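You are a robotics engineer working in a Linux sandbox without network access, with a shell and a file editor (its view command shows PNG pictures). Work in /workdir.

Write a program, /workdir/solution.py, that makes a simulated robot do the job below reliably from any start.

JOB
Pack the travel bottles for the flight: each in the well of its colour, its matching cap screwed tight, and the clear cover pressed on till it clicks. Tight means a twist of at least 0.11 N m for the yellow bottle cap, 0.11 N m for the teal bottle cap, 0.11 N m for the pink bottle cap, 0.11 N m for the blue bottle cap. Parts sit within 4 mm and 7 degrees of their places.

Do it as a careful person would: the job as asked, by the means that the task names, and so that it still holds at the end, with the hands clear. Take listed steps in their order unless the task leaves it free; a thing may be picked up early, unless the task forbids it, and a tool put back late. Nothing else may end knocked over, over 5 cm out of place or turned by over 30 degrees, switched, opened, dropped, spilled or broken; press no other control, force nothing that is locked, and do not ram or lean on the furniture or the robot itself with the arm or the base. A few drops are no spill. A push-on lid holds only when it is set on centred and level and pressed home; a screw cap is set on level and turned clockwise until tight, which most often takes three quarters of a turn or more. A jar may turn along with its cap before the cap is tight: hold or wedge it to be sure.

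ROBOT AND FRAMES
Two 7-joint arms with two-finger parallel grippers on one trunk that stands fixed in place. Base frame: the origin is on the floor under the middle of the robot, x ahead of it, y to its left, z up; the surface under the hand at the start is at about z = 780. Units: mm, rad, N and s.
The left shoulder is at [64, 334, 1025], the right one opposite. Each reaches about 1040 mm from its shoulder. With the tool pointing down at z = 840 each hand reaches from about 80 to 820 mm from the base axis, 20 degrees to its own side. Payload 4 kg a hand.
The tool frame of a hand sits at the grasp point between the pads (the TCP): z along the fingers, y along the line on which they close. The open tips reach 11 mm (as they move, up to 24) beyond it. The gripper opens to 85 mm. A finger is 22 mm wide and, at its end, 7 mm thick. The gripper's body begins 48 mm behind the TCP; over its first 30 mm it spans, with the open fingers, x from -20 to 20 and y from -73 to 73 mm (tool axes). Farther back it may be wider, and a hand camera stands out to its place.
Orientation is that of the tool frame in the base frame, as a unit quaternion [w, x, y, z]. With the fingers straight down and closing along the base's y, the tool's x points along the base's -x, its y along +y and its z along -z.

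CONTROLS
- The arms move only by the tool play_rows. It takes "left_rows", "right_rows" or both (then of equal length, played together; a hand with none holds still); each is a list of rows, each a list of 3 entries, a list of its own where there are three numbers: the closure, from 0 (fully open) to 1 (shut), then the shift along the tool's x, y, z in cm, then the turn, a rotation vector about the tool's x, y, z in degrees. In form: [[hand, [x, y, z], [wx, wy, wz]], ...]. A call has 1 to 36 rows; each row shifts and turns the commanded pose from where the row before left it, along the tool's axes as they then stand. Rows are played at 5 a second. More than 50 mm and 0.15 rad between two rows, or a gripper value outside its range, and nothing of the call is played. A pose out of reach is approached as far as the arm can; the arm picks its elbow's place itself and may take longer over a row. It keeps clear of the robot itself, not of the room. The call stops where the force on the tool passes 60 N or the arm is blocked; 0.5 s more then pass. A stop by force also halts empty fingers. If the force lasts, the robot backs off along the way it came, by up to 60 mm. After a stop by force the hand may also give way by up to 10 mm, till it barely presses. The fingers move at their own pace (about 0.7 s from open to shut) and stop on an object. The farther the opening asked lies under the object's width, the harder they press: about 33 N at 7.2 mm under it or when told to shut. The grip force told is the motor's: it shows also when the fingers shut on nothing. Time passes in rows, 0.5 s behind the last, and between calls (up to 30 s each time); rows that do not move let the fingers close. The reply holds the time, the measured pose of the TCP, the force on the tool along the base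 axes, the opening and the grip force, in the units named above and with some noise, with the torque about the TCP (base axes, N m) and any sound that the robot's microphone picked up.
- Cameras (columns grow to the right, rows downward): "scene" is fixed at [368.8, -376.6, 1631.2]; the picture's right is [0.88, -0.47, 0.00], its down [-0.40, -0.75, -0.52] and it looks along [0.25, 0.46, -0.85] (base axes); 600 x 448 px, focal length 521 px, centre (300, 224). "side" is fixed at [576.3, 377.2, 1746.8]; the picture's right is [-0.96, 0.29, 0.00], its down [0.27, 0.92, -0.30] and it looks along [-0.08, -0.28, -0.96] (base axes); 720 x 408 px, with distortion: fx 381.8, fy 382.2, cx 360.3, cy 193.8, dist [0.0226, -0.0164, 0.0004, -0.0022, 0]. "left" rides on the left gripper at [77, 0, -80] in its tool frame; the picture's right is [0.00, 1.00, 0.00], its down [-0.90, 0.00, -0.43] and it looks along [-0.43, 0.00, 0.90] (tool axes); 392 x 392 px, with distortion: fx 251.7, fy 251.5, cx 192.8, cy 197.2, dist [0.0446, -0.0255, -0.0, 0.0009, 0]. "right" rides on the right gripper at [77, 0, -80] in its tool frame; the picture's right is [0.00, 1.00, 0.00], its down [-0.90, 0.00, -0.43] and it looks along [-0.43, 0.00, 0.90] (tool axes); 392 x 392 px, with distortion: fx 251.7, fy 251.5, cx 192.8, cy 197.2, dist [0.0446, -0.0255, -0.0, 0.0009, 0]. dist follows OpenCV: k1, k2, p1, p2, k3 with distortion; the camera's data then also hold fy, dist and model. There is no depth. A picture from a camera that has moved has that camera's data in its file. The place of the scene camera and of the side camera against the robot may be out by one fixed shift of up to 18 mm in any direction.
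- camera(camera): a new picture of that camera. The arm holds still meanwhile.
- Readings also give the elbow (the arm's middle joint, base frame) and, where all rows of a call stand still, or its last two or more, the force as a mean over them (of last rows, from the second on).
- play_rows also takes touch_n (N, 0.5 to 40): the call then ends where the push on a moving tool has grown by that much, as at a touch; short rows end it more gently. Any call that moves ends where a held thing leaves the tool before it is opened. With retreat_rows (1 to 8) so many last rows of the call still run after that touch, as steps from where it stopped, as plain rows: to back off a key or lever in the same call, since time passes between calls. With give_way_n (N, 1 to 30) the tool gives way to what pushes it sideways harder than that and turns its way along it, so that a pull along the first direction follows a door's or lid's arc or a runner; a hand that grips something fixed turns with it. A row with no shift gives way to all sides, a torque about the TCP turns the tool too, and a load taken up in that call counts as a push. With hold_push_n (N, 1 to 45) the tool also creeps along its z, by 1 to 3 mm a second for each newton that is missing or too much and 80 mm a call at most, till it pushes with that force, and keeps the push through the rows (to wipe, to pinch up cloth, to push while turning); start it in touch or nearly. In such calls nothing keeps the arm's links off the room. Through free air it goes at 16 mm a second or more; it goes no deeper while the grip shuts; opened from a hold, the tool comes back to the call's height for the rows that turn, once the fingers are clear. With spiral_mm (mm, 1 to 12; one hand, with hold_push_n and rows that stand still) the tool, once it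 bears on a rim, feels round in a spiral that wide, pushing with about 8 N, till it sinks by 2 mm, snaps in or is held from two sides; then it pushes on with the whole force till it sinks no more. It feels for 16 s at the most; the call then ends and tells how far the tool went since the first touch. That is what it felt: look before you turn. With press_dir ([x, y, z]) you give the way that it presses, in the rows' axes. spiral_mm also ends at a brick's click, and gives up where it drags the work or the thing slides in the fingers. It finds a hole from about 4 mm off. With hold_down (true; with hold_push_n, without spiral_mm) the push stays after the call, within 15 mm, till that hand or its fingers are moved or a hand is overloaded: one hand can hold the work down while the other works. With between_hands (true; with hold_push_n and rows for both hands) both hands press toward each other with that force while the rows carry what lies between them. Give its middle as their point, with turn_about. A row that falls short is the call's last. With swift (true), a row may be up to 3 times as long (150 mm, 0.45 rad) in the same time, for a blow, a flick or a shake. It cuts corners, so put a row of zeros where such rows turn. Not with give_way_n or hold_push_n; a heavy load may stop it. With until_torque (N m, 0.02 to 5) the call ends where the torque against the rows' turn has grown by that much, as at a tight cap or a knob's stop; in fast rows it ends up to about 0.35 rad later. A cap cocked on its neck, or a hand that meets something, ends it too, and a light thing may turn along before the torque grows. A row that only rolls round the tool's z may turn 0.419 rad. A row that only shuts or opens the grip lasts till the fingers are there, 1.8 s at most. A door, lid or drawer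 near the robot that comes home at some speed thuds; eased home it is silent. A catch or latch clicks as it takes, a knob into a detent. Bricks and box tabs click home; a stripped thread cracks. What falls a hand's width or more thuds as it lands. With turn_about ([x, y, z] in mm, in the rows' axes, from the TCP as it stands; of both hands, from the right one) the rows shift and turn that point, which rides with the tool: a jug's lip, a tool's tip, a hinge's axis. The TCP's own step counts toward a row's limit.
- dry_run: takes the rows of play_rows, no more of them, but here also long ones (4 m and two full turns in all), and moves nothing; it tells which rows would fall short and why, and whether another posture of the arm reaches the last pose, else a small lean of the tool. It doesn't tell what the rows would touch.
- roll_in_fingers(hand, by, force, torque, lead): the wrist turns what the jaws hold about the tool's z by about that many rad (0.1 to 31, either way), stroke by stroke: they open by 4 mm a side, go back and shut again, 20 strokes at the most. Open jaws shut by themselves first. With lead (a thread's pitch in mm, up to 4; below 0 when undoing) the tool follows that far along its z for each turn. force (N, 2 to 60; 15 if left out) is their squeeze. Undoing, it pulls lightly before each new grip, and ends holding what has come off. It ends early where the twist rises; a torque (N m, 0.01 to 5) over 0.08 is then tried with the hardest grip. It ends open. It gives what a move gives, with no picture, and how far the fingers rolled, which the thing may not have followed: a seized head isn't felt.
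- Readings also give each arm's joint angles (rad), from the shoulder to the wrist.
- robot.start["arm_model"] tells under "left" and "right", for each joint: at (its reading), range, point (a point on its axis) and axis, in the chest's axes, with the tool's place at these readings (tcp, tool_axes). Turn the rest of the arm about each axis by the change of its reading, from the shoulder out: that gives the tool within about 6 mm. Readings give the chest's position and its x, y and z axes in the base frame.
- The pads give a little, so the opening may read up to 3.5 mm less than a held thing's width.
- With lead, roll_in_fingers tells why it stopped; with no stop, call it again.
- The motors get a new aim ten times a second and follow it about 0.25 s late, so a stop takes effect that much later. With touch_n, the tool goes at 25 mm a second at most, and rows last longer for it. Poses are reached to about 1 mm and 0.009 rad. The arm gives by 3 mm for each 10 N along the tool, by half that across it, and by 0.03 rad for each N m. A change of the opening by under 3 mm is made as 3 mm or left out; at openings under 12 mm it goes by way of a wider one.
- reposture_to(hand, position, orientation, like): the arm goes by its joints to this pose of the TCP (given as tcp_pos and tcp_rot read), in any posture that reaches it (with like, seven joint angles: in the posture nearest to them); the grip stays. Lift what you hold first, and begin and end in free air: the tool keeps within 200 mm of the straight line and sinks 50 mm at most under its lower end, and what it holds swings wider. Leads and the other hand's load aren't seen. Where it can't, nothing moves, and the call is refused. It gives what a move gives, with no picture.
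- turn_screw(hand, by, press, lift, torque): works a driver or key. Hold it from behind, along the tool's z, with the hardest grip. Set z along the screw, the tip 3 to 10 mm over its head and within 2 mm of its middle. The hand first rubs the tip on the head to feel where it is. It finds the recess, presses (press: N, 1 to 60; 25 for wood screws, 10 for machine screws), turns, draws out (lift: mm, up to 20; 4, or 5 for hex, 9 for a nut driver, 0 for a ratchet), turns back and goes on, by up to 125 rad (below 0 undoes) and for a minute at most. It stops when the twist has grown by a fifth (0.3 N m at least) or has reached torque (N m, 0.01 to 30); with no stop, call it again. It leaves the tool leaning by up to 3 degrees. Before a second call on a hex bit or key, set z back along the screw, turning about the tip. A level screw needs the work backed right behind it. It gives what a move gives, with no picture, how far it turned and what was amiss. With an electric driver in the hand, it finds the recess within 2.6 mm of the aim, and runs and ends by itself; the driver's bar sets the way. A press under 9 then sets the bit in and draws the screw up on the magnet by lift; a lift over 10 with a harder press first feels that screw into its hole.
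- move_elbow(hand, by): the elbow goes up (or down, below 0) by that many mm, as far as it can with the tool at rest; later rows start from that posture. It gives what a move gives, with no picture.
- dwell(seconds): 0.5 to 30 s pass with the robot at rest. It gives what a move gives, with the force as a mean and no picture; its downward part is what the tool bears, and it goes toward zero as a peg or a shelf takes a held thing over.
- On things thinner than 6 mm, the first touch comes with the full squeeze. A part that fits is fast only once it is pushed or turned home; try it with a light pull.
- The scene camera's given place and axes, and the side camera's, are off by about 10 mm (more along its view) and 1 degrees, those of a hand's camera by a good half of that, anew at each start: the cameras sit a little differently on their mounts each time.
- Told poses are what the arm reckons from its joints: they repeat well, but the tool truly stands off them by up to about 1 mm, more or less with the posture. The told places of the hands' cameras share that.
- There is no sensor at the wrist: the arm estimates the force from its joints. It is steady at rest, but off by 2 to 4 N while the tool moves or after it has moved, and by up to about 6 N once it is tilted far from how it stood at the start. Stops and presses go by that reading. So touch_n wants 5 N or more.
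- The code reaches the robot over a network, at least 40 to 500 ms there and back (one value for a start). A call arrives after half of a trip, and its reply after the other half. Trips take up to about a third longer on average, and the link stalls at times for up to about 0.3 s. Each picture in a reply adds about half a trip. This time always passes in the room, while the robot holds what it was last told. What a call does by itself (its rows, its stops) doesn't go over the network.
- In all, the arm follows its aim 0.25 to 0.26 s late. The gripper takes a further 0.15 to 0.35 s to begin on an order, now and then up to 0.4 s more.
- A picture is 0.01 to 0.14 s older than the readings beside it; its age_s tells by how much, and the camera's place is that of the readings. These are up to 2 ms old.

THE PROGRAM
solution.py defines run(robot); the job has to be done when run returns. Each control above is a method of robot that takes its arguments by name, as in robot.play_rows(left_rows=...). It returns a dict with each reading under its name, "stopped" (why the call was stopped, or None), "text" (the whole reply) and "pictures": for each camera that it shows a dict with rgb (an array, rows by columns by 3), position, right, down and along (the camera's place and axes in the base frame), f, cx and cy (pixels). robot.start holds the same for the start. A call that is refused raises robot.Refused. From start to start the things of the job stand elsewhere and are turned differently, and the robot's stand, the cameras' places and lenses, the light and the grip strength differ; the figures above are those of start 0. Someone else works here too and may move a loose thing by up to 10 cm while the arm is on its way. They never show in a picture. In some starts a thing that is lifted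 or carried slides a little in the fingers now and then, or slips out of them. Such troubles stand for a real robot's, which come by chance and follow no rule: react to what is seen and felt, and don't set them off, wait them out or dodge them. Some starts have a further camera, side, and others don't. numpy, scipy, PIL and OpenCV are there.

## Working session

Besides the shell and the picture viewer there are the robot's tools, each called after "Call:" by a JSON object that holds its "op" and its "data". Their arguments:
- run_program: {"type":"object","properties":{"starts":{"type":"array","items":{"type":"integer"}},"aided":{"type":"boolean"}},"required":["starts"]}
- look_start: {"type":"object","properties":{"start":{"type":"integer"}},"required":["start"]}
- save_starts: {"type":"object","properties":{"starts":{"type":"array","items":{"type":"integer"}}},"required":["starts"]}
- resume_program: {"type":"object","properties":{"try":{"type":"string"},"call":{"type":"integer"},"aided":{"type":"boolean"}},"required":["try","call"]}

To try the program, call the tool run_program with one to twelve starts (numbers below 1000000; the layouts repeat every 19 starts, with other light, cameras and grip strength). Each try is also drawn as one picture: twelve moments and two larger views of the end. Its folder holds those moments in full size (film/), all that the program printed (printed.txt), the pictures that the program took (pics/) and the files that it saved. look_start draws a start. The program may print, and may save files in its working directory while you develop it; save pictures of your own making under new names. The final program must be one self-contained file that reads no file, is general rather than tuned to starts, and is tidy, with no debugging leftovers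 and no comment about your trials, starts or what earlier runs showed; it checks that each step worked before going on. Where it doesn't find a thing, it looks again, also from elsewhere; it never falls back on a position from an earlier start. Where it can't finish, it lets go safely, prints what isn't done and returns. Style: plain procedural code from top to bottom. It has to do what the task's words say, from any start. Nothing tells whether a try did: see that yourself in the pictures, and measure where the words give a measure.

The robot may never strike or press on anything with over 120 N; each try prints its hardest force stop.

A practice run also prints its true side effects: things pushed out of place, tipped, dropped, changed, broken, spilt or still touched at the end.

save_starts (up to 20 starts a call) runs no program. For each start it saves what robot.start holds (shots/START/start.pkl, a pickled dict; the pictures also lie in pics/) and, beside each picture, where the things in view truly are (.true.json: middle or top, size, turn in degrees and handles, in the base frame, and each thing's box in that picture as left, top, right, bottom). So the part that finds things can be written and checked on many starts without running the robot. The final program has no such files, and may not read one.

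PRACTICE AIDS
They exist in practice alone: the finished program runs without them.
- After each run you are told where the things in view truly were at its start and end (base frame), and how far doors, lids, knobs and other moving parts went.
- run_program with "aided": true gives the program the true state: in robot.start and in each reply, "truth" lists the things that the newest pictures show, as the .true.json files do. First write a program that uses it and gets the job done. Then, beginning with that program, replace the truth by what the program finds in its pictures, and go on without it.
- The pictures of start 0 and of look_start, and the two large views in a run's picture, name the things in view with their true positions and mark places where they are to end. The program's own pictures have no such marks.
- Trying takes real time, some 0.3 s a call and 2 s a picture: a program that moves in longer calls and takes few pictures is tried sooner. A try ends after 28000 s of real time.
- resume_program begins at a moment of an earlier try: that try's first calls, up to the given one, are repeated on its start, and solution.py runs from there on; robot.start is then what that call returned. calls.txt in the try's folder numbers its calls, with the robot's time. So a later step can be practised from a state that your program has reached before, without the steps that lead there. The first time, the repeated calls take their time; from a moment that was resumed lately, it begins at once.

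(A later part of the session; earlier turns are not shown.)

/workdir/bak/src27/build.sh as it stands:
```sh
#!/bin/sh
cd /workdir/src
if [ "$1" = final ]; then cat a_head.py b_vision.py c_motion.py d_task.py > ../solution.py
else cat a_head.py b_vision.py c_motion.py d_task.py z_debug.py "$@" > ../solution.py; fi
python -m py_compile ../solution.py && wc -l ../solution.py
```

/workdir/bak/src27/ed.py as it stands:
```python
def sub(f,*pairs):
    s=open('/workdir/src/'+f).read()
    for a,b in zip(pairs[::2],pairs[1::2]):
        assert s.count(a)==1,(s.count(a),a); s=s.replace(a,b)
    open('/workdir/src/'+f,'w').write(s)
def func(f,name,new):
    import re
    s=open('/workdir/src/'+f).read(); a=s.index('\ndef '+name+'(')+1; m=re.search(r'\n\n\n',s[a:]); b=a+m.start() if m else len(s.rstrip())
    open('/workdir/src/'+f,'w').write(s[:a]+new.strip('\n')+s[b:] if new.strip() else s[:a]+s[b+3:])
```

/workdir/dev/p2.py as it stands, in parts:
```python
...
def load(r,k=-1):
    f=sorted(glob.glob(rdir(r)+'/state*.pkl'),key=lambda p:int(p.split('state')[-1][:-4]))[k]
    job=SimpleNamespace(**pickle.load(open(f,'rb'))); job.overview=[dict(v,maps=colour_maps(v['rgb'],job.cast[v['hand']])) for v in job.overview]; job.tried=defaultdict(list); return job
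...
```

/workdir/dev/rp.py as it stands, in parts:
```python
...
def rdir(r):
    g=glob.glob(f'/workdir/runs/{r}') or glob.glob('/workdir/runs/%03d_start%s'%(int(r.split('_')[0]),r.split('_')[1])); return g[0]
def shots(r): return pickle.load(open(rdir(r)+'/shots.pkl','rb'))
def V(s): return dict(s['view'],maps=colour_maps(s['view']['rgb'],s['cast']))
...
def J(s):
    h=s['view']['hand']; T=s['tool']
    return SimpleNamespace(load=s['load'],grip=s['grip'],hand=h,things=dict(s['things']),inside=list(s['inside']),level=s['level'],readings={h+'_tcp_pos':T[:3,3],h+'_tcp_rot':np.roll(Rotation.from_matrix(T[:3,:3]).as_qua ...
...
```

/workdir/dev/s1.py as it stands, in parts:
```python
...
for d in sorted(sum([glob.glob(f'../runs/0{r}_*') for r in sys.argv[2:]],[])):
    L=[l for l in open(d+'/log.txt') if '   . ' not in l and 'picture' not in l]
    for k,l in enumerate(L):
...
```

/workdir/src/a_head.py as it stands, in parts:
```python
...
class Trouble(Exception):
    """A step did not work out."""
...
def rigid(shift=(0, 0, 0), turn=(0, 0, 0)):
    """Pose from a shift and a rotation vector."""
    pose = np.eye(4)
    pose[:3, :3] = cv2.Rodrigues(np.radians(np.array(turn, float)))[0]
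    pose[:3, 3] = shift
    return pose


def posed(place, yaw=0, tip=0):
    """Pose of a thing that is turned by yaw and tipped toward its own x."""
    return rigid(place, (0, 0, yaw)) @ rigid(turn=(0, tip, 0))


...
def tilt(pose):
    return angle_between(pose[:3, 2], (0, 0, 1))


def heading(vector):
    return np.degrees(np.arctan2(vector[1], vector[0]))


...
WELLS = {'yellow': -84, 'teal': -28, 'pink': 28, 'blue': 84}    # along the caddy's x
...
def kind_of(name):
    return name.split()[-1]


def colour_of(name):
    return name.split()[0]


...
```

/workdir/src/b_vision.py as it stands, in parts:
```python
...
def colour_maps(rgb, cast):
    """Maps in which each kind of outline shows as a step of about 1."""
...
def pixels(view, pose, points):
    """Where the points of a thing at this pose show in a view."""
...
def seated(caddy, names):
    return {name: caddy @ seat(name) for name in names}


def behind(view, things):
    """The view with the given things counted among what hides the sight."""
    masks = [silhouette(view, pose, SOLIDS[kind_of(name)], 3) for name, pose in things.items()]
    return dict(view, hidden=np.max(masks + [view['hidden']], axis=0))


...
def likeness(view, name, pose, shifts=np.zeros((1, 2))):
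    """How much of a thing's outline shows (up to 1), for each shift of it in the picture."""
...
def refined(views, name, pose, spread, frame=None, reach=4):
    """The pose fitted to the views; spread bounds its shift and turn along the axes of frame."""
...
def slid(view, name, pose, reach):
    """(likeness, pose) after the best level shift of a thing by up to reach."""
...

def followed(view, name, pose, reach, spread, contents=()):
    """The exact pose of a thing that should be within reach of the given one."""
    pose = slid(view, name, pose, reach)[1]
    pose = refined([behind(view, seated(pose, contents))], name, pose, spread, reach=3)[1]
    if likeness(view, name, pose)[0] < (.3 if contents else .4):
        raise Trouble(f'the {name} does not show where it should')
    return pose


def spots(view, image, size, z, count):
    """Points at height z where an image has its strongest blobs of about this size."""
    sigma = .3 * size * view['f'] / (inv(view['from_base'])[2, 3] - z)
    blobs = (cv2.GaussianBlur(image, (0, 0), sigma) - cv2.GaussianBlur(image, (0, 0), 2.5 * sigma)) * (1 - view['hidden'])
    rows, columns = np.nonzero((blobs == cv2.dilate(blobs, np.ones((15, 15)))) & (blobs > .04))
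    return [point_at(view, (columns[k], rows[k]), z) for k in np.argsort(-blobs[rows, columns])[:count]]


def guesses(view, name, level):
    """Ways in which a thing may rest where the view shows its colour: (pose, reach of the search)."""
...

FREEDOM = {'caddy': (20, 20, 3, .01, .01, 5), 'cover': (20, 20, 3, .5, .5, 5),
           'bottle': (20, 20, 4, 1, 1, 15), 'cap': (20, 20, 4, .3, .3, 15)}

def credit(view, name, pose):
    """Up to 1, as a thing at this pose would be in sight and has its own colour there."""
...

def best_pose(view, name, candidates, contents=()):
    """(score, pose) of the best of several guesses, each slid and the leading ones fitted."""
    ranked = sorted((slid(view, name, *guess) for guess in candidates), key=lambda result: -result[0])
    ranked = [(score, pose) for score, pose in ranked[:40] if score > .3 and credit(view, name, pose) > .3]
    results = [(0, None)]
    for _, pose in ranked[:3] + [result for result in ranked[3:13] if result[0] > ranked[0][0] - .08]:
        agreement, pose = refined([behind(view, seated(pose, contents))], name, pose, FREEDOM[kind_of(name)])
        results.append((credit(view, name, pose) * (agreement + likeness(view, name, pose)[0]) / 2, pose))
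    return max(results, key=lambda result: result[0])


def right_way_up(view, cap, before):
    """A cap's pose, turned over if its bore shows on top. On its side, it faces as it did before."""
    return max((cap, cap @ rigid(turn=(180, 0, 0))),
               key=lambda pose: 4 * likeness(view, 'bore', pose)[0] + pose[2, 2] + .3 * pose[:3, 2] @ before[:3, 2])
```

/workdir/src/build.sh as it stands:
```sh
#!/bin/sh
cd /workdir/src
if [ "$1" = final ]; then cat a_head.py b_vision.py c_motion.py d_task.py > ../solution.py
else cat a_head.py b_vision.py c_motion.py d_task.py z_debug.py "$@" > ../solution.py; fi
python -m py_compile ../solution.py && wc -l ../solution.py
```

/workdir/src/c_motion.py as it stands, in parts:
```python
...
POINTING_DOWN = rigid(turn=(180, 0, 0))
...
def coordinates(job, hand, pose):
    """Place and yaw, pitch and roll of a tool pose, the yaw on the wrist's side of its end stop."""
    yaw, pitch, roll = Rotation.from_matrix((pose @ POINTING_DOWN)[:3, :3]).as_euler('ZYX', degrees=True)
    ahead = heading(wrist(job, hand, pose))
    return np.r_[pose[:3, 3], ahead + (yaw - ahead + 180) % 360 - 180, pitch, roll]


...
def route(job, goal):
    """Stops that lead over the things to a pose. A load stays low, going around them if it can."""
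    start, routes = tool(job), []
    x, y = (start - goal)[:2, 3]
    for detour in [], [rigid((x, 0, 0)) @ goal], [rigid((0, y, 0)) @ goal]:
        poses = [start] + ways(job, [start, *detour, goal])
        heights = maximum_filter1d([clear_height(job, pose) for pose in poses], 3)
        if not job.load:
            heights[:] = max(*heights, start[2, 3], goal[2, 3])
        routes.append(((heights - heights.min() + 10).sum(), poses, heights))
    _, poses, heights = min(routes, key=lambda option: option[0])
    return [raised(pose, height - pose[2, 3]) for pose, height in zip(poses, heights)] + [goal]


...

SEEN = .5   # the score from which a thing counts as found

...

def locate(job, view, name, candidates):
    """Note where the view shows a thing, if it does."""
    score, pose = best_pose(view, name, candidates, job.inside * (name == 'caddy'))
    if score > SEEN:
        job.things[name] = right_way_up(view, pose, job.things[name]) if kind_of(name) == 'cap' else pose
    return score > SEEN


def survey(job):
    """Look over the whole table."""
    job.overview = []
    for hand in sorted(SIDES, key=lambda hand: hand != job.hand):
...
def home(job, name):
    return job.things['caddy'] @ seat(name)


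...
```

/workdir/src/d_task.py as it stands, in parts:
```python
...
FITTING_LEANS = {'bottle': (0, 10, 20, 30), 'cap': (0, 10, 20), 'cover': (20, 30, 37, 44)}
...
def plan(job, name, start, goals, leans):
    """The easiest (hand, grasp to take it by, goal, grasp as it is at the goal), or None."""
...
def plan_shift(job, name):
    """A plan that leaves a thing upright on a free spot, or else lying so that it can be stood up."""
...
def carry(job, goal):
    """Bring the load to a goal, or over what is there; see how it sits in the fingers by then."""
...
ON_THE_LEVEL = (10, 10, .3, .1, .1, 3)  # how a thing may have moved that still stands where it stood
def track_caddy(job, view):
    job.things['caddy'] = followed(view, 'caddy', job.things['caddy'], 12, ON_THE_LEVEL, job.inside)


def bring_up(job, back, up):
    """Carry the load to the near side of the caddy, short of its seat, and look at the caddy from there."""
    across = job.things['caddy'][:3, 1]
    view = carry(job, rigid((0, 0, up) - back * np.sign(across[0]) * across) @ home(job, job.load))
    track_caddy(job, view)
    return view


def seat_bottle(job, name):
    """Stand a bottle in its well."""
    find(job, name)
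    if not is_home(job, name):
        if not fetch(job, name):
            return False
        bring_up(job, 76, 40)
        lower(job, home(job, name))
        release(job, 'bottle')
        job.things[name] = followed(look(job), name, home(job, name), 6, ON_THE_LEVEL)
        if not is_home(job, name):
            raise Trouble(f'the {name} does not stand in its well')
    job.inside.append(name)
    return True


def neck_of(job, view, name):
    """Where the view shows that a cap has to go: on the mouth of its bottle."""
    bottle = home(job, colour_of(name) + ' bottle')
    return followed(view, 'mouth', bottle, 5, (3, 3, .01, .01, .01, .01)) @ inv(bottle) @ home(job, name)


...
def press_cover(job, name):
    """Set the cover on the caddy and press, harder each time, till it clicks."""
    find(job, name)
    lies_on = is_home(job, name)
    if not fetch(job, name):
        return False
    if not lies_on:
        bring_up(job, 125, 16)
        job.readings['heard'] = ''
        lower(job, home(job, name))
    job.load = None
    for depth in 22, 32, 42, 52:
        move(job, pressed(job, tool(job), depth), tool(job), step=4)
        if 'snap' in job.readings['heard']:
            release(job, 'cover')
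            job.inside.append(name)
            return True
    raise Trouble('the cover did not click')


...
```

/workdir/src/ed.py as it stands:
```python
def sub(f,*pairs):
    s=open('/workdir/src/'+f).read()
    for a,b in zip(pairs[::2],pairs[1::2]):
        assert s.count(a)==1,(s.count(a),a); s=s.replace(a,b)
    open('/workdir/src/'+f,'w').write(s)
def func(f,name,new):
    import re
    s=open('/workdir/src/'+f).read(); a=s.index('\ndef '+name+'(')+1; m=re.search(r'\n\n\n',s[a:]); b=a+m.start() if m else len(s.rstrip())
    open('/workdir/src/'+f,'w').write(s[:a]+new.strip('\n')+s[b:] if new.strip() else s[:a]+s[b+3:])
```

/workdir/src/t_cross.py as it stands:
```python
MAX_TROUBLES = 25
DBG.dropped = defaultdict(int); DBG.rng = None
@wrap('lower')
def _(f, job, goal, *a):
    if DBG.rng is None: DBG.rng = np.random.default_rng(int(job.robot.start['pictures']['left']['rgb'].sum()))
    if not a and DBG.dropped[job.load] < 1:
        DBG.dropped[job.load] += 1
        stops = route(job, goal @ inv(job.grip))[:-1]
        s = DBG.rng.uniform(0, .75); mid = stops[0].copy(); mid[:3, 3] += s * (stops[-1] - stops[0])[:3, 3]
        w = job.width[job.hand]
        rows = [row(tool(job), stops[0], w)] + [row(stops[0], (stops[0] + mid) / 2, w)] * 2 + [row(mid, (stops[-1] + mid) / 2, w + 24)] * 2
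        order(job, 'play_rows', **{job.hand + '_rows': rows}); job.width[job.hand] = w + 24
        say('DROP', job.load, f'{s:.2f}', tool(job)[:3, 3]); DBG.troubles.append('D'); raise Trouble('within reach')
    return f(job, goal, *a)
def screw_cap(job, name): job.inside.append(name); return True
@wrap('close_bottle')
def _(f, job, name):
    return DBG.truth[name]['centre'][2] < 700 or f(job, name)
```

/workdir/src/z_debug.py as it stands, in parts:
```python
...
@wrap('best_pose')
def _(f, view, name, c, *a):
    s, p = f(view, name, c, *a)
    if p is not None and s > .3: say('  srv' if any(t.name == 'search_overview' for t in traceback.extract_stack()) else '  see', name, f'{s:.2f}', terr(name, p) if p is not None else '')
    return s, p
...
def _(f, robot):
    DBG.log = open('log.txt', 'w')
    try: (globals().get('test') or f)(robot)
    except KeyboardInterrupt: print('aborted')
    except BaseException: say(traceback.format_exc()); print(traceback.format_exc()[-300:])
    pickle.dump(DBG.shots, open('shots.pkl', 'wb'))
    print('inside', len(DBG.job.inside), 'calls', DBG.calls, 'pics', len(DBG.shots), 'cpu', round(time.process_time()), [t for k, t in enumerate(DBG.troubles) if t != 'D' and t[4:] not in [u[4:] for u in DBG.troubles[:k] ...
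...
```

View /workdir/dev/o.png

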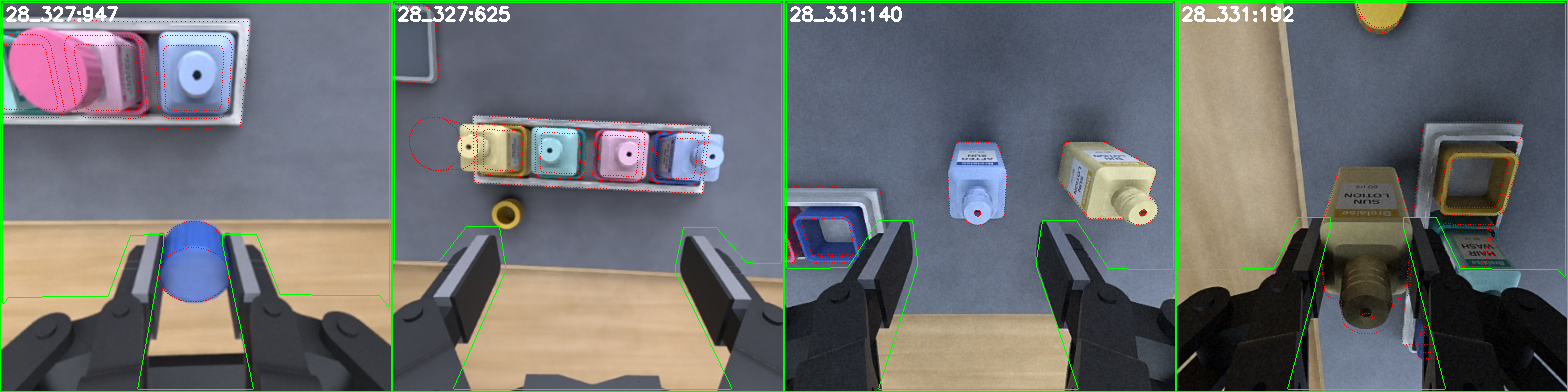

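```bash
cd /workdir/src && python - <<'E'
from ed import *
func('b_vision.py','followed','''def followed(view, name, pose, reach, spread, contents=()):
    """The exact pose of a thing that should be within reach of the given one."""
    pose = slid(view, name, pose, reach)[1]
    view = behind(view, seated(pose, contents))
    pose = refined([view], name, pose, spread, reach=3)[1]
    if likeness(view, name, pose)[0] < (.25 if contents else .4):
        raise Trouble(f'the {name} does not show where it should')
    return pose
''')
sub('b_vision.py','''        agreement, pose = refined([behind(view, seated(pose, contents))], name, pose, FREEDOM[kind_of(name)])
        results.append((credit(view, name, pose) * (agreement + likeness(view, name, pose)[0]) / 2, pose))''',
'''        between = behind(view, seated(pose, contents))
        agreement, pose = refined([between], name, pose, FREEDOM[kind_of(name)])
        results.append((credit(view, name, pose) * (agreement + likeness(between, name, pose)[0]) / 2, pose))''')
E
cd ../dev && cat > k2.py <<'E'
from rp import *
from collections import Counter
R=defaultdict(list); rng=np.random.default_rng(0)
for d in sorted(glob.glob('../runs/02[678]_*')):
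    r=d.split('/')[-1]; n=0
    for s in shots(r):
        if 'caddy' not in s['things'] or s['call']<75: continue
        by=s['by']; c=s['things']['caddy']; t=s['truth']['caddy']
        if norm(c[:2,3]-t['centre'][:2])>5: continue
        if by[-1]=='screw_cap' and tilt(s['tool']@POINTING_DOWN)<40 and abs(heading((s['tool']@POINTING_DOWN)[:3,0]))<2: k='screw'
        elif by[-1]=='carry' and 'set_down' not in by and (r[:3]=='028' or s['load']=='cover'): k=kind_of(s['load'])
        elif 'sighted' in by and norm((s['tool']-c)[:2,3]+(50,0))<6 and n<8: k='over'; n+=1
        else: continue
        v=V(s)
        if s['load']: v=behind(v,{s['load']:s['tool']@s['grip']})
        def sc(c):
            p=slid(v,'caddy',c,12)[1]; w=behind(v,seated(p,s['inside'])); p=refined([w],'caddy',p,ON_THE_LEVEL,reach=3)[1]; return likeness(v,'caddy',p)[0],likeness(w,'caddy',p)[0]
        a=rng.uniform(0,6.3); R[k].append(np.r_[sc(c),sc(rigid(rng.uniform(20,90)*np.array([np.cos(a),np.sin(a),0]))@c)])
for k,x in R.items():
    x=np.array(x)*100; print(k,len(x),'plain',np.percentile(x[:,0],[0,5,50]),'masked',np.percentile(x[:,1],[0,5,50]),'wrong plain',np.percentile(x[:,2],[50,95,100]),'masked',np.percentile(x[:,3],[50,95,100]))
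E
python k2.py
```

```text
over 111 plain [48.9 52.2 70.5] masked [32.4 35.1 69.4] wrong plain [  4.3  24.2 100. ] masked [  3.2  24.2 100. ]
screw 76 plain [35.1 39.4 47. ] masked [13.2 14.9 21.3] wrong plain [ 0.  13.7 42.8] masked [ 0.   7.5 13.6]
cover 15 plain [39.1 39.8 54. ] masked [22.5 26.7 32.3] wrong plain [ 0.1 17.  27.4] masked [1.3 5.9 8.5]
bottle 44 plain [50.8 52.7 85.5] masked [48.3 55.4 81.9] wrong plain [ 4.4 30.7 44.1] masked [ 4.6 30.7 44.1]
cap 8 plain [20.2 21.7 42.5] masked [13.7 14.2 27.4] wrong plain [0.  3.1 3.5] masked [0.  4.2 4.5]
```

```bash
cd /workdir/src && cp ../bak/src27/b_vision.py . && python - <<'E'
from ed import *
sub('b_vision.py','(.3 if contents else .4)','(.25 if contents else .4)',
'''FREEDOM = {''','''def tumbled(view, name, level):
    """Guesses for a bottle or cap that has fallen on the caddy or against something."""
    if kind_of(name) == 'cap':
        return guesses(view, name, level + 38) + guesses(view, name, level + 82)
    pale = view['maps'][colour_of(name)]
    return [(posed(at, yaw, tip), 30) for tip, height in ((25, 55), (45, 42), (70, 50), (90, 50), (65, 33), (115, 36))
            for at in spots(view, pale, 40, level + height, 2) for yaw in range(0, 360, 12)]


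FREEDOM = {''',
'''def best_pose(view, name, candidates, contents=()):''','''ANYHOW = (20, 20, 10, 10, 10, 15)


def best_pose(view, name, candidates, contents=(), spread=None):''',
"name, pose, FREEDOM[kind_of(name)])","name, pose, spread or FREEDOM[kind_of(name)])")
E
cd ../dev && cat > k3.py <<'E'
from rp import *
from multiprocessing import Pool
def go(d):
    r=d.split('/')[-1]; out=[]; seen=defaultdict(int); log=open(d+'/log.txt').read().split('\n')
    steps=[(int(l.split()[0]),l.split('STEP ')[1]) for l in log if 'STEP' in l]; cad={int(l.split()[0]) for l in log if 'see caddy' in l}
    for s in shots(r):
        if 'sighted' not in s['by'] or s['call'] in cad: continue
        n=[x for c,x in steps if c<s['call']][-1]
        if n not in s['truth'] or n=='cover': continue
        t=s['truth'][n]; v=V(s); px=pixels(v,np.eye(4),np.array(t['centre']))
        if not(40<px[0]<350 and 40<px[1]<230) or t['centre'][2]<700: continue
        z,T=t['centre'][2],t['tilt']
        odd=(not(T<6 and z<846 or abs(T-90)<12 and z<810)) if kind_of(n)=='bottle' else (z>810 and not(T<3 and abs(z-886)<2))
        key=(n,round(z/4),T//5) if odd else kind_of(n); seen[key]+=1
        if seen[key]>(1 if odd else 5): continue
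        j=J(s); seats=[c+' bottle' for c in WELLS] if kind_of(n)=='bottle' else [n]
        a,p=best_pose(v,n,[(home(j,x),6) for x in seats]+guesses(v,n,s['level'])); b,q=best_pose(v,n,tumbled(v,n,s['level']),spread=ANYHOW)
        f=lambda p:'-' if p is None else f"{(p[:3,3]-t['centre']).round().astype(int)} T{tilt(p):.0f}"
        out.append((odd,a,b,f"{r[1:3]}_{r[9:]}:{s['call']} {n[0]}{kind_of(n)[0]} z{z:.0f} T{T} | {a:.2f} {f(p)} | {b:.2f} {f(q)}"))
    return out
with Pool(2) as P: R=sum(P.map(go,sorted(glob.glob('../runs/02[4678]_*'))),[])
import re
for odd,a,b,s in R:
    if odd or b>a+.05: print('ODD' if odd else 'std',re.sub(' +',' ',s))
x=np.array([(a,b-a) for odd,a,b,s in R if not odd]); print(len(x),np.percentile(x*100,[0,2,10,50,90,98,100],axis=0).T)
E
time python k3.py
```

```text
std 24_214:354 yc z804 T90 | 0.73 [ 0 2 -5] T90 | 0.82 [ 0 1 12] T88
std 24_214:361 yc z804 T90 | 0.73 [ 0 1 -5] T90 | 0.87 [ 0 1 12] T89
std 24_214:368 yc z804 T90 | 0.73 [ 0 1 -5] T90 | 0.86 [ 0 1 12] T89
ODD 24_214:853 yc z824 T180 | 0.90 [ 0 -1 -22] T0 | 0.95 [ 0 -1 -16] T3
std 24_221:388 yc z804 T90 | 0.75 [-1 0 -6] T90 | 0.83 [ 1 -2 11] T92
std 24_221:391 yc z804 T90 | 0.74 [ 0 0 -5] T90 | 0.90 [-1 -1 10] T90
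std 24_221:398 yc z804 T90 | 0.73 [ 0 0 -6] T90 | 0.86 [-1 -1 11] T92
std 24_221:405 yc z804 T90 | 0.74 [ 0 0 -6] T90 | 0.89 [-1 -1 10] T89
ODD 24_221:755 yc z820 T180 | 0.96 [ -2 -1 -25] T0 | 0.90 [ -2 -1 -22] T2
ODD 26_212:286 yc z918 T1 | 0.00 - | 0.00 -
std 26_213:304 yc z804 T90 | 0.78 [ 1 1 -5] T90 | 0.87 [0 0 9] T88
ODD 26_215:92 yb z841 T62 | 0.50 [-28 0 -14] T0 | 0.82 [ 0 1 -2] T67
std 26_215:133 yb z805 T80 | 0.80 [-2 1 -3] T90 | 0.86 [-1 1 0] T71
ODD 26_215:194 tb z840 T68 | 0.67 [-28 0 -12] T0 | 0.67 [-18 0 -10] T114
ODD 26_217:107 tb z849 T33 | 0.53 [ -1 23 -13] T0 | 0.90 [-1 1 1] T33
ODD 26_218:89 yb z831 T45 | 0.63 [-1 18 -3] T1 | 0.89 [0 0 3] T42
ODD 26_219:310 yc z827 T135 | 0.97 [ 16 3 -34] T0 | 0.91 [ 16 3 -31] T3
ODD 27_310:214 pb z839 T90 | 0.57 [ -8 -25 -7] T0 | 0.88 [1 1 0] T88
ODD 28_327:91 tb z840 T72 | 0.68 [-25 -1 -12] T0 | 0.67 [-17 -1 -8] T110
ODD 28_327:118 tb z807 T77 | 0.74 [-1 0 -4] T90 | 0.91 [1 0 1] T73
ODD 28_327:192 bb z840 T67 | 0.57 [-25 0 -13] T0 | 0.61 [-15 -1 -5] T23
std 28_327:217 bb z806 T79 | 0.80 [ 1 -1 -6] T90 | 0.88 [ 2 -1 0] T74
ODD 28_327:631 yc z913 T0 | 0.91 [ 2 1 -113] T0 | 0.95 [ 1 1 -106] T3
ODD 28_337:91 tb z840 T73 | 0.68 [-28 1 -12] T0 | 0.68 [-19 1 -7] T110
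std 28_337:116 tb z805 T81 | 0.79 [-1 1 -4] T90 | 0.89 [ 1 1 -1] T72
ODD 28_337:198 bb z840 T70 | 0.63 [-27 1 -12] T0 | 0.64 [-19 1 -8] T111
ODD 28_337:302 pb z840 T74 | 0.66 [-27 1 -9] T0 | 0.76 [-2 1 5] T78
ODD 28_337:372 pb z839 T90 | 0.64 [-30 1 -7] T0 | 0.87 [-2 1 1] T86
ODD 28_337:427 yb z840 T68 | 0.46 [ 12 -7 -36] T90 | 0.60 [-19 -1 -11] T112
ODD 28_339:91 tb z840 T65 | 0.62 [-27 -1 -11] T0 | 0.84 [ 1 -1 0] T70
std 28_339:118 tb z804 T81 | 0.84 [ 1 0 -2] T90 | 0.91 [2 0 2] T75
ODD 28_339:259 pb z840 T74 | 0.65 [-26 -1 -9] T0 | 0.69 [-19 -1 -9] T111
ODD 28_339:273 pb z839 T90 | 0.72 [-31 0 -9] T0 | 0.87 [ 0 -1 -1] T87
ODD 28_339:348 yb z840 T69 | 0.56 [-29 1 1] T2 | 0.84 [-1 0 8] T71
ODD 28_346:155 bb z840 T66 | 0.59 [-28 3 -13] T0 | 0.65 [-20 2 -14] T127
ODD 28_346:180 bb z807 T77 | 0.76 [-3 1 -4] T90 | 0.90 [-1 1 -1] T73
ODD 28_346:259 pb z840 T69 | 0.66 [-28 3 -14] T0 | 0.68 [-20 2 -10] T113
ODD 28_346:290 pb z840 T77 | 0.64 [-28 2 -4] T0 | 0.63 [-19 2 -9] T112
ODD 28_356:266 pb z840 T69 | 0.65 [-28 2 -11] T0 | 0.85 [ 0 0 -1] T72
ODD 28_356:280 pb z840 T73 | 0.61 [-28 2 -9] T0 | 0.67 [-19 1 -9] T113
ODD 28_356:346 yb z840 T71 | 0.66 [-28 2 -7] T0 | 0.85 [-1 0 -1] T76
ODD 28_356:538 pb z840 T75 | 0.52 [ -9 22 -42] T90 | 0.53 [-22 -1 -3] T108
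244 [[ 72.9  73.6  84.3  93.6  97.3  97.9  98.5]
 [-56.6 -40.4 -38.3  -8.3   0.3  10.   16.6]]
real	2m20.152s
user	4m12.981s
sys	0m2.496s
```

```bash
cd /workdir/src && python - <<'E'
from ed import *
func('b_vision.py','tumbled','''def tumbled(view, name, level):
    """Guesses for a bottle that has fallen across the caddy or against something."""
    return [(posed(at, yaw, tip), 45) for tip, height in ((25, 55), (45, 42), (70, 50), (90, 50), (70, 28), (115, 36))
            for at in spots(view, view['maps'][colour_of(name)], 40, level + height, 2) for yaw in range(0, 360, 12)]
''')
sub('b_vision.py',"""'cap': (20, 20, 4, .3, .3, 15)}""","""'cap': (20, 20, 4, .3, .3, 15), 'tumbled': (20, 20, 10, 10, 10, 15)}""",
'''ANYHOW = (20, 20, 10, 10, 10, 15)


def best_pose(view, name, candidates, contents=(), spread=None):''','''def best_pose(view, name, candidates, contents=(), spread=None):''')
sub('c_motion.py','SEEN = .5   # the score from which a thing counts as found',"SEEN = {'caddy': .3, 'cover': .5, 'bottle': .5, 'cap': .5}  # the score from which a thing counts as found",
'''    if score > SEEN:
        job.things[name] = pose
    return score > SEEN
''','''    if score > SEEN[kind_of(name)]:
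        job.things[name] = pose
    return score > SEEN[kind_of(name)]
''',
'''            heights[:] = max(*heights, start[2, 3], goal[2, 3])
''','''            heights = np.maximum(heights.max(), np.linspace(start[2, 3], goal[2, 3], len(poses)))
''')
func('c_motion.py','locate','''def locate(job, view, name, candidates):
    """Note where the view shows a thing, if it does."""
    kind = kind_of(name)
    score, pose = best_pose(view, name, candidates, job.inside * (kind == 'caddy'))
    if kind == 'bottle' and score < .8:
        other = best_pose(view, name, tumbled(view, name, job.level), spread=FREEDOM['tumbled'])
        score, pose = other if other[0] > max(score + .08, .6) else (score, pose)
    if score > SEEN[kind]:
        job.things[name] = right_way_up(view, pose, job.things[name]) if kind == 'cap' else pose
    return score > SEEN[kind]
''')
func('d_task.py','bring_up','''def bring_up(job, back, up):
    """Carry the load to the near side of the caddy, this far short of its seat; the view from there."""
    across = job.things['caddy'][:3, 1]
    return carry(job, rigid((0, 0, up) - back * np.sign(across[0]) * across) @ home(job, job.load))
''')
sub('d_task.py','        bring_up(job, 76, 40)','        track_caddy(job, bring_up(job, 76, 40))','        bring_up(job, 125, 16)','        track_caddy(job, bring_up(job, 125, 16))',
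"followed(view, 'mouth', bottle, 5,","followed(view, 'mouth', bottle, 6,")
E
cd ../dev && cat > k4.py <<'E'
from rp import *
from multiprocessing import Pool
C="26_215:194t 26_217:107t 27_310:214p 28_327:91t 28_327:192b 28_337:91t 28_337:198b 28_337:302p 28_337:372p 28_337:427y 28_339:259p 28_339:348y 28_346:155b 28_346:259p 28_346:290p 28_356:280p 28_356:538p".split()
def go(a):
    r,c=a[:-1].split(':'); n=[x for x in WELLS if x[0]==a[-1]][0]+' bottle'; s=[s for s in shots(r) if s['call']==int(c)][0]; t=s['truth'][n]
    st=max(int(f.split('state')[-1][:-4]) for f in glob.glob(rdir(r)+'/state*.pkl') if int(f.split('state')[-1][:-4])<=int(c))
    j=SimpleNamespace(**pickle.load(open(rdir(r)+f'/state{st}.pkl','rb'))); j.tried=defaultdict(list)
    j.overview=[dict(v,maps=colour_maps(v['rgb'],j.cast[v['hand']])) for v in j.overview]; v=V(s); t0=time.process_time()
    ok=locate(j,v,n,guesses(v,n,j.level)); p=j.things[n]; t0=time.process_time()-t0
    d=plan(j,n,p,[home(j,n)],FITTING_LEANS['bottle']); c=d or plan_shift(j,n)
    return f"{a} {t0:.0f}s {ok} {(p[:3,3]-t['centre']).round()} T{tilt(p):.0f}/{t['tilt']} "+('NONE' if not c else f"{'direct' if d else 'T%d'%tilt(c[2])} {coordinates(j,c[0],p@c[1])[3:].round()}")
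with Pool(2) as P: print(*P.map(go,C),sep='\n')
E
python k4.py | sed -E 's/ +/ /g'
```

```text
26_215:194t 2s True [ 1. 0. -2.] T68/68 T90 [-0. -2. -1.]
26_217:107t 2s True [-1. 1. 1.] T33/33 direct [90. 3. -0.]
27_310:214p 3s True [ 1. 1. -0.] T88/90 T90 [70. -2. 1.]
28_327:91t 3s True [ 3. -2. -2.] T72/72 T90 [-2. 2. -0.]
28_327:192b 3s True [ 3. -2. -2.] T71/67 T90 [-3. 1. -0.]
28_337:91t 3s True [ 0. 1. -1.] T72/73 T90 [ 0. -18. -1.]
28_337:198b 3s True [ 0. 1. -1.] T72/70 T90 [ 0. 2. -0.]
28_337:302p 2s True [ 1. 1. -2.] T72/74 T90 [ 0. 2. 13.]
28_337:372p 2s True [-2. 1. 1.] T85/90 T90 [ 0. -5. 0.]
28_337:427y 2s True [-1. 2. 6.] T70/68 T90 [ -0. -20. -3.]
28_339:259p 2s True [ 1. -1. -2.] T74/74 T90 [-0. 4. 13.]
28_339:348y 2s True [-1. 0. 8.] T71/69 T90 [-2. 1. -3.]
28_346:155b 2s True [-0. 2. -2.] T66/66 T90 [-2. -4. -0.]
28_346:259p 2s True [-0. 1. -3.] T69/69 T90 [-2. -1. -0.]
28_346:290p 2s True [-1. 2. -2.] T77/77 T90 [-2. 7. 0.]
28_356:280p 2s True [-1. 0. -1.] T72/73 T90 [ -4. -18. -0.]
28_356:538p 2s True [-3. -2. 4.] T78/75 T90 [ -3. -12. 1.]
```

```bash
cd /workdir/src && ./build.sh t_cross.py
```

```text
1241 ../solution.py
```

Call:
{"op": "run_program", "data": {"starts": [327,337,339,345,351], "aided": true}}

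```text
start 327: the program ran to its end; ended at 159 s after 91 calls; force stops 0; side effects: none; picture: runs/029_start327/film.png
truly, at the start (base frame, mm): bottle caddy middle [605.0, -1.0, 805.0], turned -92.0 degrees; yellow travel bottle middle [653.0, -303.0, 834.0], turned -92.0 degrees; teal travel bottle middle [547.0, -208.0, 834.0], turned -92.0 degrees; pink travel bottle middle [543.0, -298.0, 834.0], turned -92.0 degrees; blue travel bottle middle [657.0, -213.0, 834.0], turned -92.0 degrees; yellow bottle cap middle [583.0, 413.0, 799.0], turned 84.0 degrees; teal bottle cap middle [549.0, 332.0, 799.0], turned -92.0 degrees; pink bottle cap middle [606.0, 260.0, 799.0], turned -92.0 degrees; blue bottle cap middle [531.0, 413.0, 799.0], turned -138.0 degrees; clear caddy cover middle [716.0, 275.0, 852.0], turned -92.0 degrees; grey felt board middle [635.0, -2.0, 784.0], turned -92.0 degrees
truly, at the end (base frame, mm): bottle caddy middle [605.0, -1.0, 805.0], turned -92.0 degrees; yellow travel bottle middle [653.0, -303.0, 834.0], turned -92.0 degrees; teal travel bottle middle [687.0, 20.0, 811.0], turned -77.0 degrees; pink travel bottle middle [543.0, -298.0, 834.0], turned -92.0 degrees; blue travel bottle middle [657.0, -213.0, 834.0], turned -92.0 degrees; yellow bottle cap middle [583.0, 413.0, 799.0], turned 84.0 degrees; teal bottle cap middle [549.0, 332.0, 799.0], turned -92.0 degrees; pink bottle cap middle [606.0, 260.0, 799.0], turned -92.0 degrees; blue bottle cap middle [531.0, 413.0, 799.0], turned -138.0 degrees; clear caddy cover middle [716.0, 275.0, 852.0], turned -92.0 degrees; grey felt board middle [635.0, -2.0, 784.0], turned -92.0 degrees; leaflet middle [960.0, -10.0, 913.0], turned -90.0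 degrees
truly, parts that move: left hasp turns from 0 (shut) to 100 (open) degrees: 100 at the start, 100 to 100 on the way, 100 at the end; iron heat dial turns from 0 (shut) to 270 (open) degrees: 0 at the start, 0 to 0 on the way, 0 at the end
py", line 706, in sighted
    return locate(job, view, name, candidates + guesses(view, name, job.level))
  File "solution.py", line 637, in locate
    other = best_pose(view, name, tumbled(view, name, job.level), spread=FREEDOM['tumbled'])
TypeError: _() got an unexpected keyword argument 'spread'

inside 0 calls 91 pics 25 cpu 42 [] 1 []

start 337: the program ran to its end; ended at 150 s after 91 calls; force stops 0; side effects: none; picture: runs/029_start337/film.png
truly, at the start (base frame, mm): bottle caddy middle [679.0, -58.0, 805.0], turned -90.0 degrees; yellow travel bottle middle [741.0, -357.0, 834.0], turned -90.0 degrees; teal travel bottle middle [630.0, -268.0, 834.0], turned -90.0 degrees; pink travel bottle middle [631.0, -358.0, 834.0], turned -90.0 degrees; blue travel bottle middle [740.0, -267.0, 834.0], turned -90.0 degrees; yellow bottle cap middle [608.0, 132.0, 799.0], turned -90.0 degrees; teal bottle cap middle [553.0, 341.0, 799.0], turned -99.0 degrees; pink bottle cap middle [667.0, 202.0, 799.0], turned -90.0 degrees; blue bottle cap middle [597.0, 202.0, 799.0], turned -90.0 degrees; clear caddy cover middle [777.0, 223.0, 852.0], turned -90.0 degrees; grey felt board middle [709.0, -58.0, 784.0], turned -90.0 degrees
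truly, at the end (base frame, mm): bottle caddy middle [679.0, -58.0, 805.0], turned -90.0 degrees; yellow travel bottle middle [741.0, -357.0, 834.0], turned -90.0 degrees; teal travel bottle middle [700.0, -29.0, 840.0], turned -90.0 degrees; pink travel bottle middle [631.0, -358.0, 834.0], turned -90.0 degrees; blue travel bottle middle [740.0, -267.0, 834.0], turned -90.0 degrees; yellow bottle cap middle [608.0, 132.0, 799.0], turned -90.0 degrees; teal bottle cap middle [553.0, 341.0, 799.0], turned -99.0 degrees; pink bottle cap middle [667.0, 202.0, 799.0], turned -90.0 degrees; blue bottle cap middle [597.0, 202.0, 799.0], turned -90.0 degrees; clear caddy cover middle [777.0, 223.0, 852.0], turned -90.0 degrees; grey felt board middle [709.0, -58.0, 784.0], turned -90.0 degrees; leaflet middle [1010.0, -60.0, 913.0], turned -90.0 degrees
truly, parts that move: iron heat dial turns from 0 (shut) to 270 (open) degrees: 0 at the start, 0 to 0 on the way, 0 at the end
py", line 706, in sighted
    return locate(job, view, name, candidates + guesses(view, name, job.level))
  File "solution.py", line 637, in locate
    other = best_pose(view, name, tumbled(view, name, job.level), spread=FREEDOM['tumbled'])
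TypeError: _() got an unexpected keyword argument 'spread'

inside 0 calls 91 pics 25 cpu 42 [] 1 []

start 339: the program ran to its end; ended at 153 s after 91 calls; force stops 0; side effects: none; picture: runs/029_start339/film.png
truly, at the start (base frame, mm): bottle caddy middle [654.0, -7.0, 805.0], turned -91.0 degrees; yellow travel bottle middle [711.0, -308.0, 834.0], turned -91.0 degrees; teal travel bottle middle [602.0, -216.0, 834.0], turned -91.0 degrees; pink travel bottle middle [601.0, -306.0, 834.0], turned -91.0 degrees; blue travel bottle middle [712.0, -218.0, 834.0], turned -91.0 degrees; yellow bottle cap middle [586.0, 184.0, 799.0], turned -91.0 degrees; teal bottle cap middle [658.0, 406.0, 799.0], turned -23.0 degrees; pink bottle cap middle [647.0, 253.0, 799.0], turned -91.0 degrees; blue bottle cap middle [577.0, 254.0, 799.0], turned -91.0 degrees; clear caddy cover middle [757.0, 272.0, 852.0], turned -91.0 degrees; grey felt board middle [684.0, -7.0, 784.0], turned -91.0 degrees
truly, at the end (base frame, mm): bottle caddy middle [654.0, -7.0, 805.0], turned -90.0 degrees; yellow travel bottle middle [711.0, -308.0, 834.0], turned -91.0 degrees; teal travel bottle middle [719.0, 17.0, 817.0], turned -73.0 degrees; pink travel bottle middle [601.0, -306.0, 834.0], turned -91.0 degrees; blue travel bottle middle [712.0, -218.0, 834.0], turned -91.0 degrees; yellow bottle cap middle [586.0, 184.0, 799.0], turned -91.0 degrees; teal bottle cap middle [658.0, 406.0, 799.0], turned -23.0 degrees; pink bottle cap middle [647.0, 253.0, 799.0], turned -91.0 degrees; blue bottle cap middle [577.0, 254.0, 799.0], turned -91.0 degrees; clear caddy cover middle [757.0, 272.0, 852.0], turned -91.0 degrees; grey felt board middle [684.0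, -7.0, 784.0], turned -91.0 degrees; leaflet middle [1010.0, -10.0, 913.0], turned -90.0 degrees
truly, parts that move: left hasp turns from 0 (shut) to 100 (open) degrees: 100 at the start, 100 to 100 on the way, 100 at the end; iron heat dial turns from 0 (shut) to 270 (open) degrees: 0 at the start, 0 to 0 on the way, 0 at the end
py", line 706, in sighted
    return locate(job, view, name, candidates + guesses(view, name, job.level))
  File "solution.py", line 637, in locate
    other = best_pose(view, name, tumbled(view, name, job.level), spread=FREEDOM['tumbled'])
TypeError: _() got an unexpected keyword argument 'spread'

inside 0 calls 91 pics 25 cpu 39 [] 1 []

start 345: the program ran to its end; ended at 200 s after 114 calls; force stops 0; side effects: none; picture: runs/029_start345/film.png
truly, at the start (base frame, mm): bottle caddy middle [695.0, -110.0, 805.0], turned -90.0 degrees; yellow travel bottle middle [755.0, -410.0, 834.0], turned -90.0 degrees; teal travel bottle middle [645.0, -320.0, 834.0], turned -90.0 degrees; pink travel bottle middle [492.0, -379.0, 798.0], turned -20.0 degrees; blue travel bottle middle [755.0, -320.0, 834.0], turned -90.0 degrees; yellow bottle cap middle [550.0, 141.0, 795.0], turned 179.0 degrees; teal bottle cap middle [625.0, 220.0, 799.0], turned -90.0 degrees; pink bottle cap middle [597.0, 309.0, 799.0], turned 112.0 degrees; blue bottle cap middle [547.0, 211.0, 795.0], turned -89.0 degrees; clear caddy cover middle [795.0, 170.0, 852.0], turned -90.0 degrees; grey felt board middle [725.0, -110.0, 784.0], turned -90.0 degrees
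truly, at the end (base frame, mm): bottle caddy middle [695.0, -110.0, 805.0], turned -90.0 degrees; yellow travel bottle middle [755.0, -410.0, 834.0], turned -90.0 degrees; teal travel bottle middle [695.0, -80.0, 842.0], turned -90.0 degrees; pink travel bottle middle [492.0, -379.0, 798.0], turned -20.0 degrees; blue travel bottle middle [716.0, -194.0, 840.0], turned -90.0 degrees; yellow bottle cap middle [550.0, 141.0, 795.0], turned 179.0 degrees; teal bottle cap middle [625.0, 220.0, 799.0], turned -90.0 degrees; pink bottle cap middle [597.0, 309.0, 799.0], turned 112.0 degrees; blue bottle cap middle [547.0, 211.0, 795.0], turned -89.0 degrees; clear caddy cover middle [795.0, 170.0, 852.0], turned -90.0 degrees; grey felt board middle [725.0, -110.0, 784.0], turned -90.0 degrees; leaflet middle [1010.0, -110.0, 913.0], turned -90.0 degrees
truly, parts that move: left hasp turns from 0 (shut) to 100 (open) degrees: 100 at the start, 100 to 100 on the way, 100 at the end; iron heat dial turns from 0 (shut) to 270 (open) degrees: 0 at the start, 0 to 0 on the way, 0 at the end
py", line 706, in sighted
    return locate(job, view, name, candidates + guesses(view, name, job.level))
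  File "solution.py", line 637, in locate
    other = best_pose(view, name, tumbled(view, name, job.level), spread=FREEDOM['tumbled'])
TypeError: _() got an unexpected keyword argument 'spread'

inside 1 calls 114 pics 30 cpu 42 [] 2 []

start 351: the program ran to its end; ended at 203 s after 131 calls; force stops 0; side effects: none; picture: runs/029_start351/film.png
truly, at the start (base frame, mm): bottle caddy middle [695.0, -60.0, 805.0], turned -90.0 degrees; yellow travel bottle middle [755.0, -360.0, 834.0], turned -90.0 degrees; teal travel bottle middle [645.0, -270.0, 834.0], turned -90.0 degrees; pink travel bottle middle [645.0, -360.0, 834.0], turned -90.0 degrees; blue travel bottle middle [755.0, -270.0, 834.0], turned -90.0 degrees; yellow bottle cap middle [550.0, 199.0, 795.0], turned 150.0 degrees; teal bottle cap middle [625.0, 270.0, 799.0], turned -90.0 degrees; pink bottle cap middle [567.0, 345.0, 799.0], turned -59.0 degrees; blue bottle cap middle [615.0, 200.0, 799.0], turned -90.0 degrees; clear caddy cover middle [795.0, 220.0, 852.0], turned -90.0 degrees; grey felt board middle [725.0, -60.0, 784.0], turned -90.0 degrees
truly, at the end (base frame, mm): bottle caddy middle [695.0, -60.0, 805.0], turned -90.0 degrees; yellow travel bottle middle [755.0, -360.0, 834.0], turned -90.0 degrees; teal travel bottle middle [696.0, -32.0, 842.0], turned 0.0 degrees; pink travel bottle middle [645.0, -360.0, 834.0], turned -90.0 degrees; blue travel bottle middle [755.0, -270.0, 834.0], turned -90.0 degrees; yellow bottle cap middle [550.0, 199.0, 795.0], turned 150.0 degrees; teal bottle cap middle [625.0, 270.0, 799.0], turned -90.0 degrees; pink bottle cap middle [567.0, 345.0, 799.0], turned -59.0 degrees; blue bottle cap middle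 [615.0, 200.0, 799.0], turned -90.0 degrees; clear caddy cover middle [795.0, 220.0, 852.0], turned -90.0 degrees; grey felt board middle [725.0, -60.0, 784.0], turned -90.0 degrees; iron heat dial middle [845.0, -585.0, 865.0], turned to 0.0 degrees (shut 0.0, open 270.0); iron middle [830.0, -585.0, 862.0], turned 0.0 degrees; leaflet middle [1010.0, -60.0, 913.0], turned -90.0 degrees; silicone iron rest middle [830.0, -585.0, 783.0], turned 0.0 degrees
truly, parts that move: iron heat dial turns from 0 (shut) to 270 (open) degrees: 0 at the start, 0 to 0 on the way, 0 at the end
py", line 706, in sighted
    return locate(job, view, name, candidates + guesses(view, name, job.level))
  File "solution.py", line 637, in locate
    other = best_pose(view, name, tumbled(view, name, job.level), spread=FREEDOM['tumbled'])
TypeError: _() got an unexpected keyword argument 'spread'

inside 1 calls 131 pics 33 cpu 40 [] 1 []
```

```bash
cd /workdir/src && python - <<'E'
from ed import *
sub('z_debug.py','''def _(f, view, name, c, *a):
    s, p = f(view, name, c, *a)''','''def _(f, view, name, c, *a, **k):
    s, p = f(view, name, c, *a, **k)''','print(traceback.format_exc()[-300:])','print(traceback.format_exc()[-120:])')
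E
./build.sh t_cross.py
```

```text
1241 ../solution.py
```

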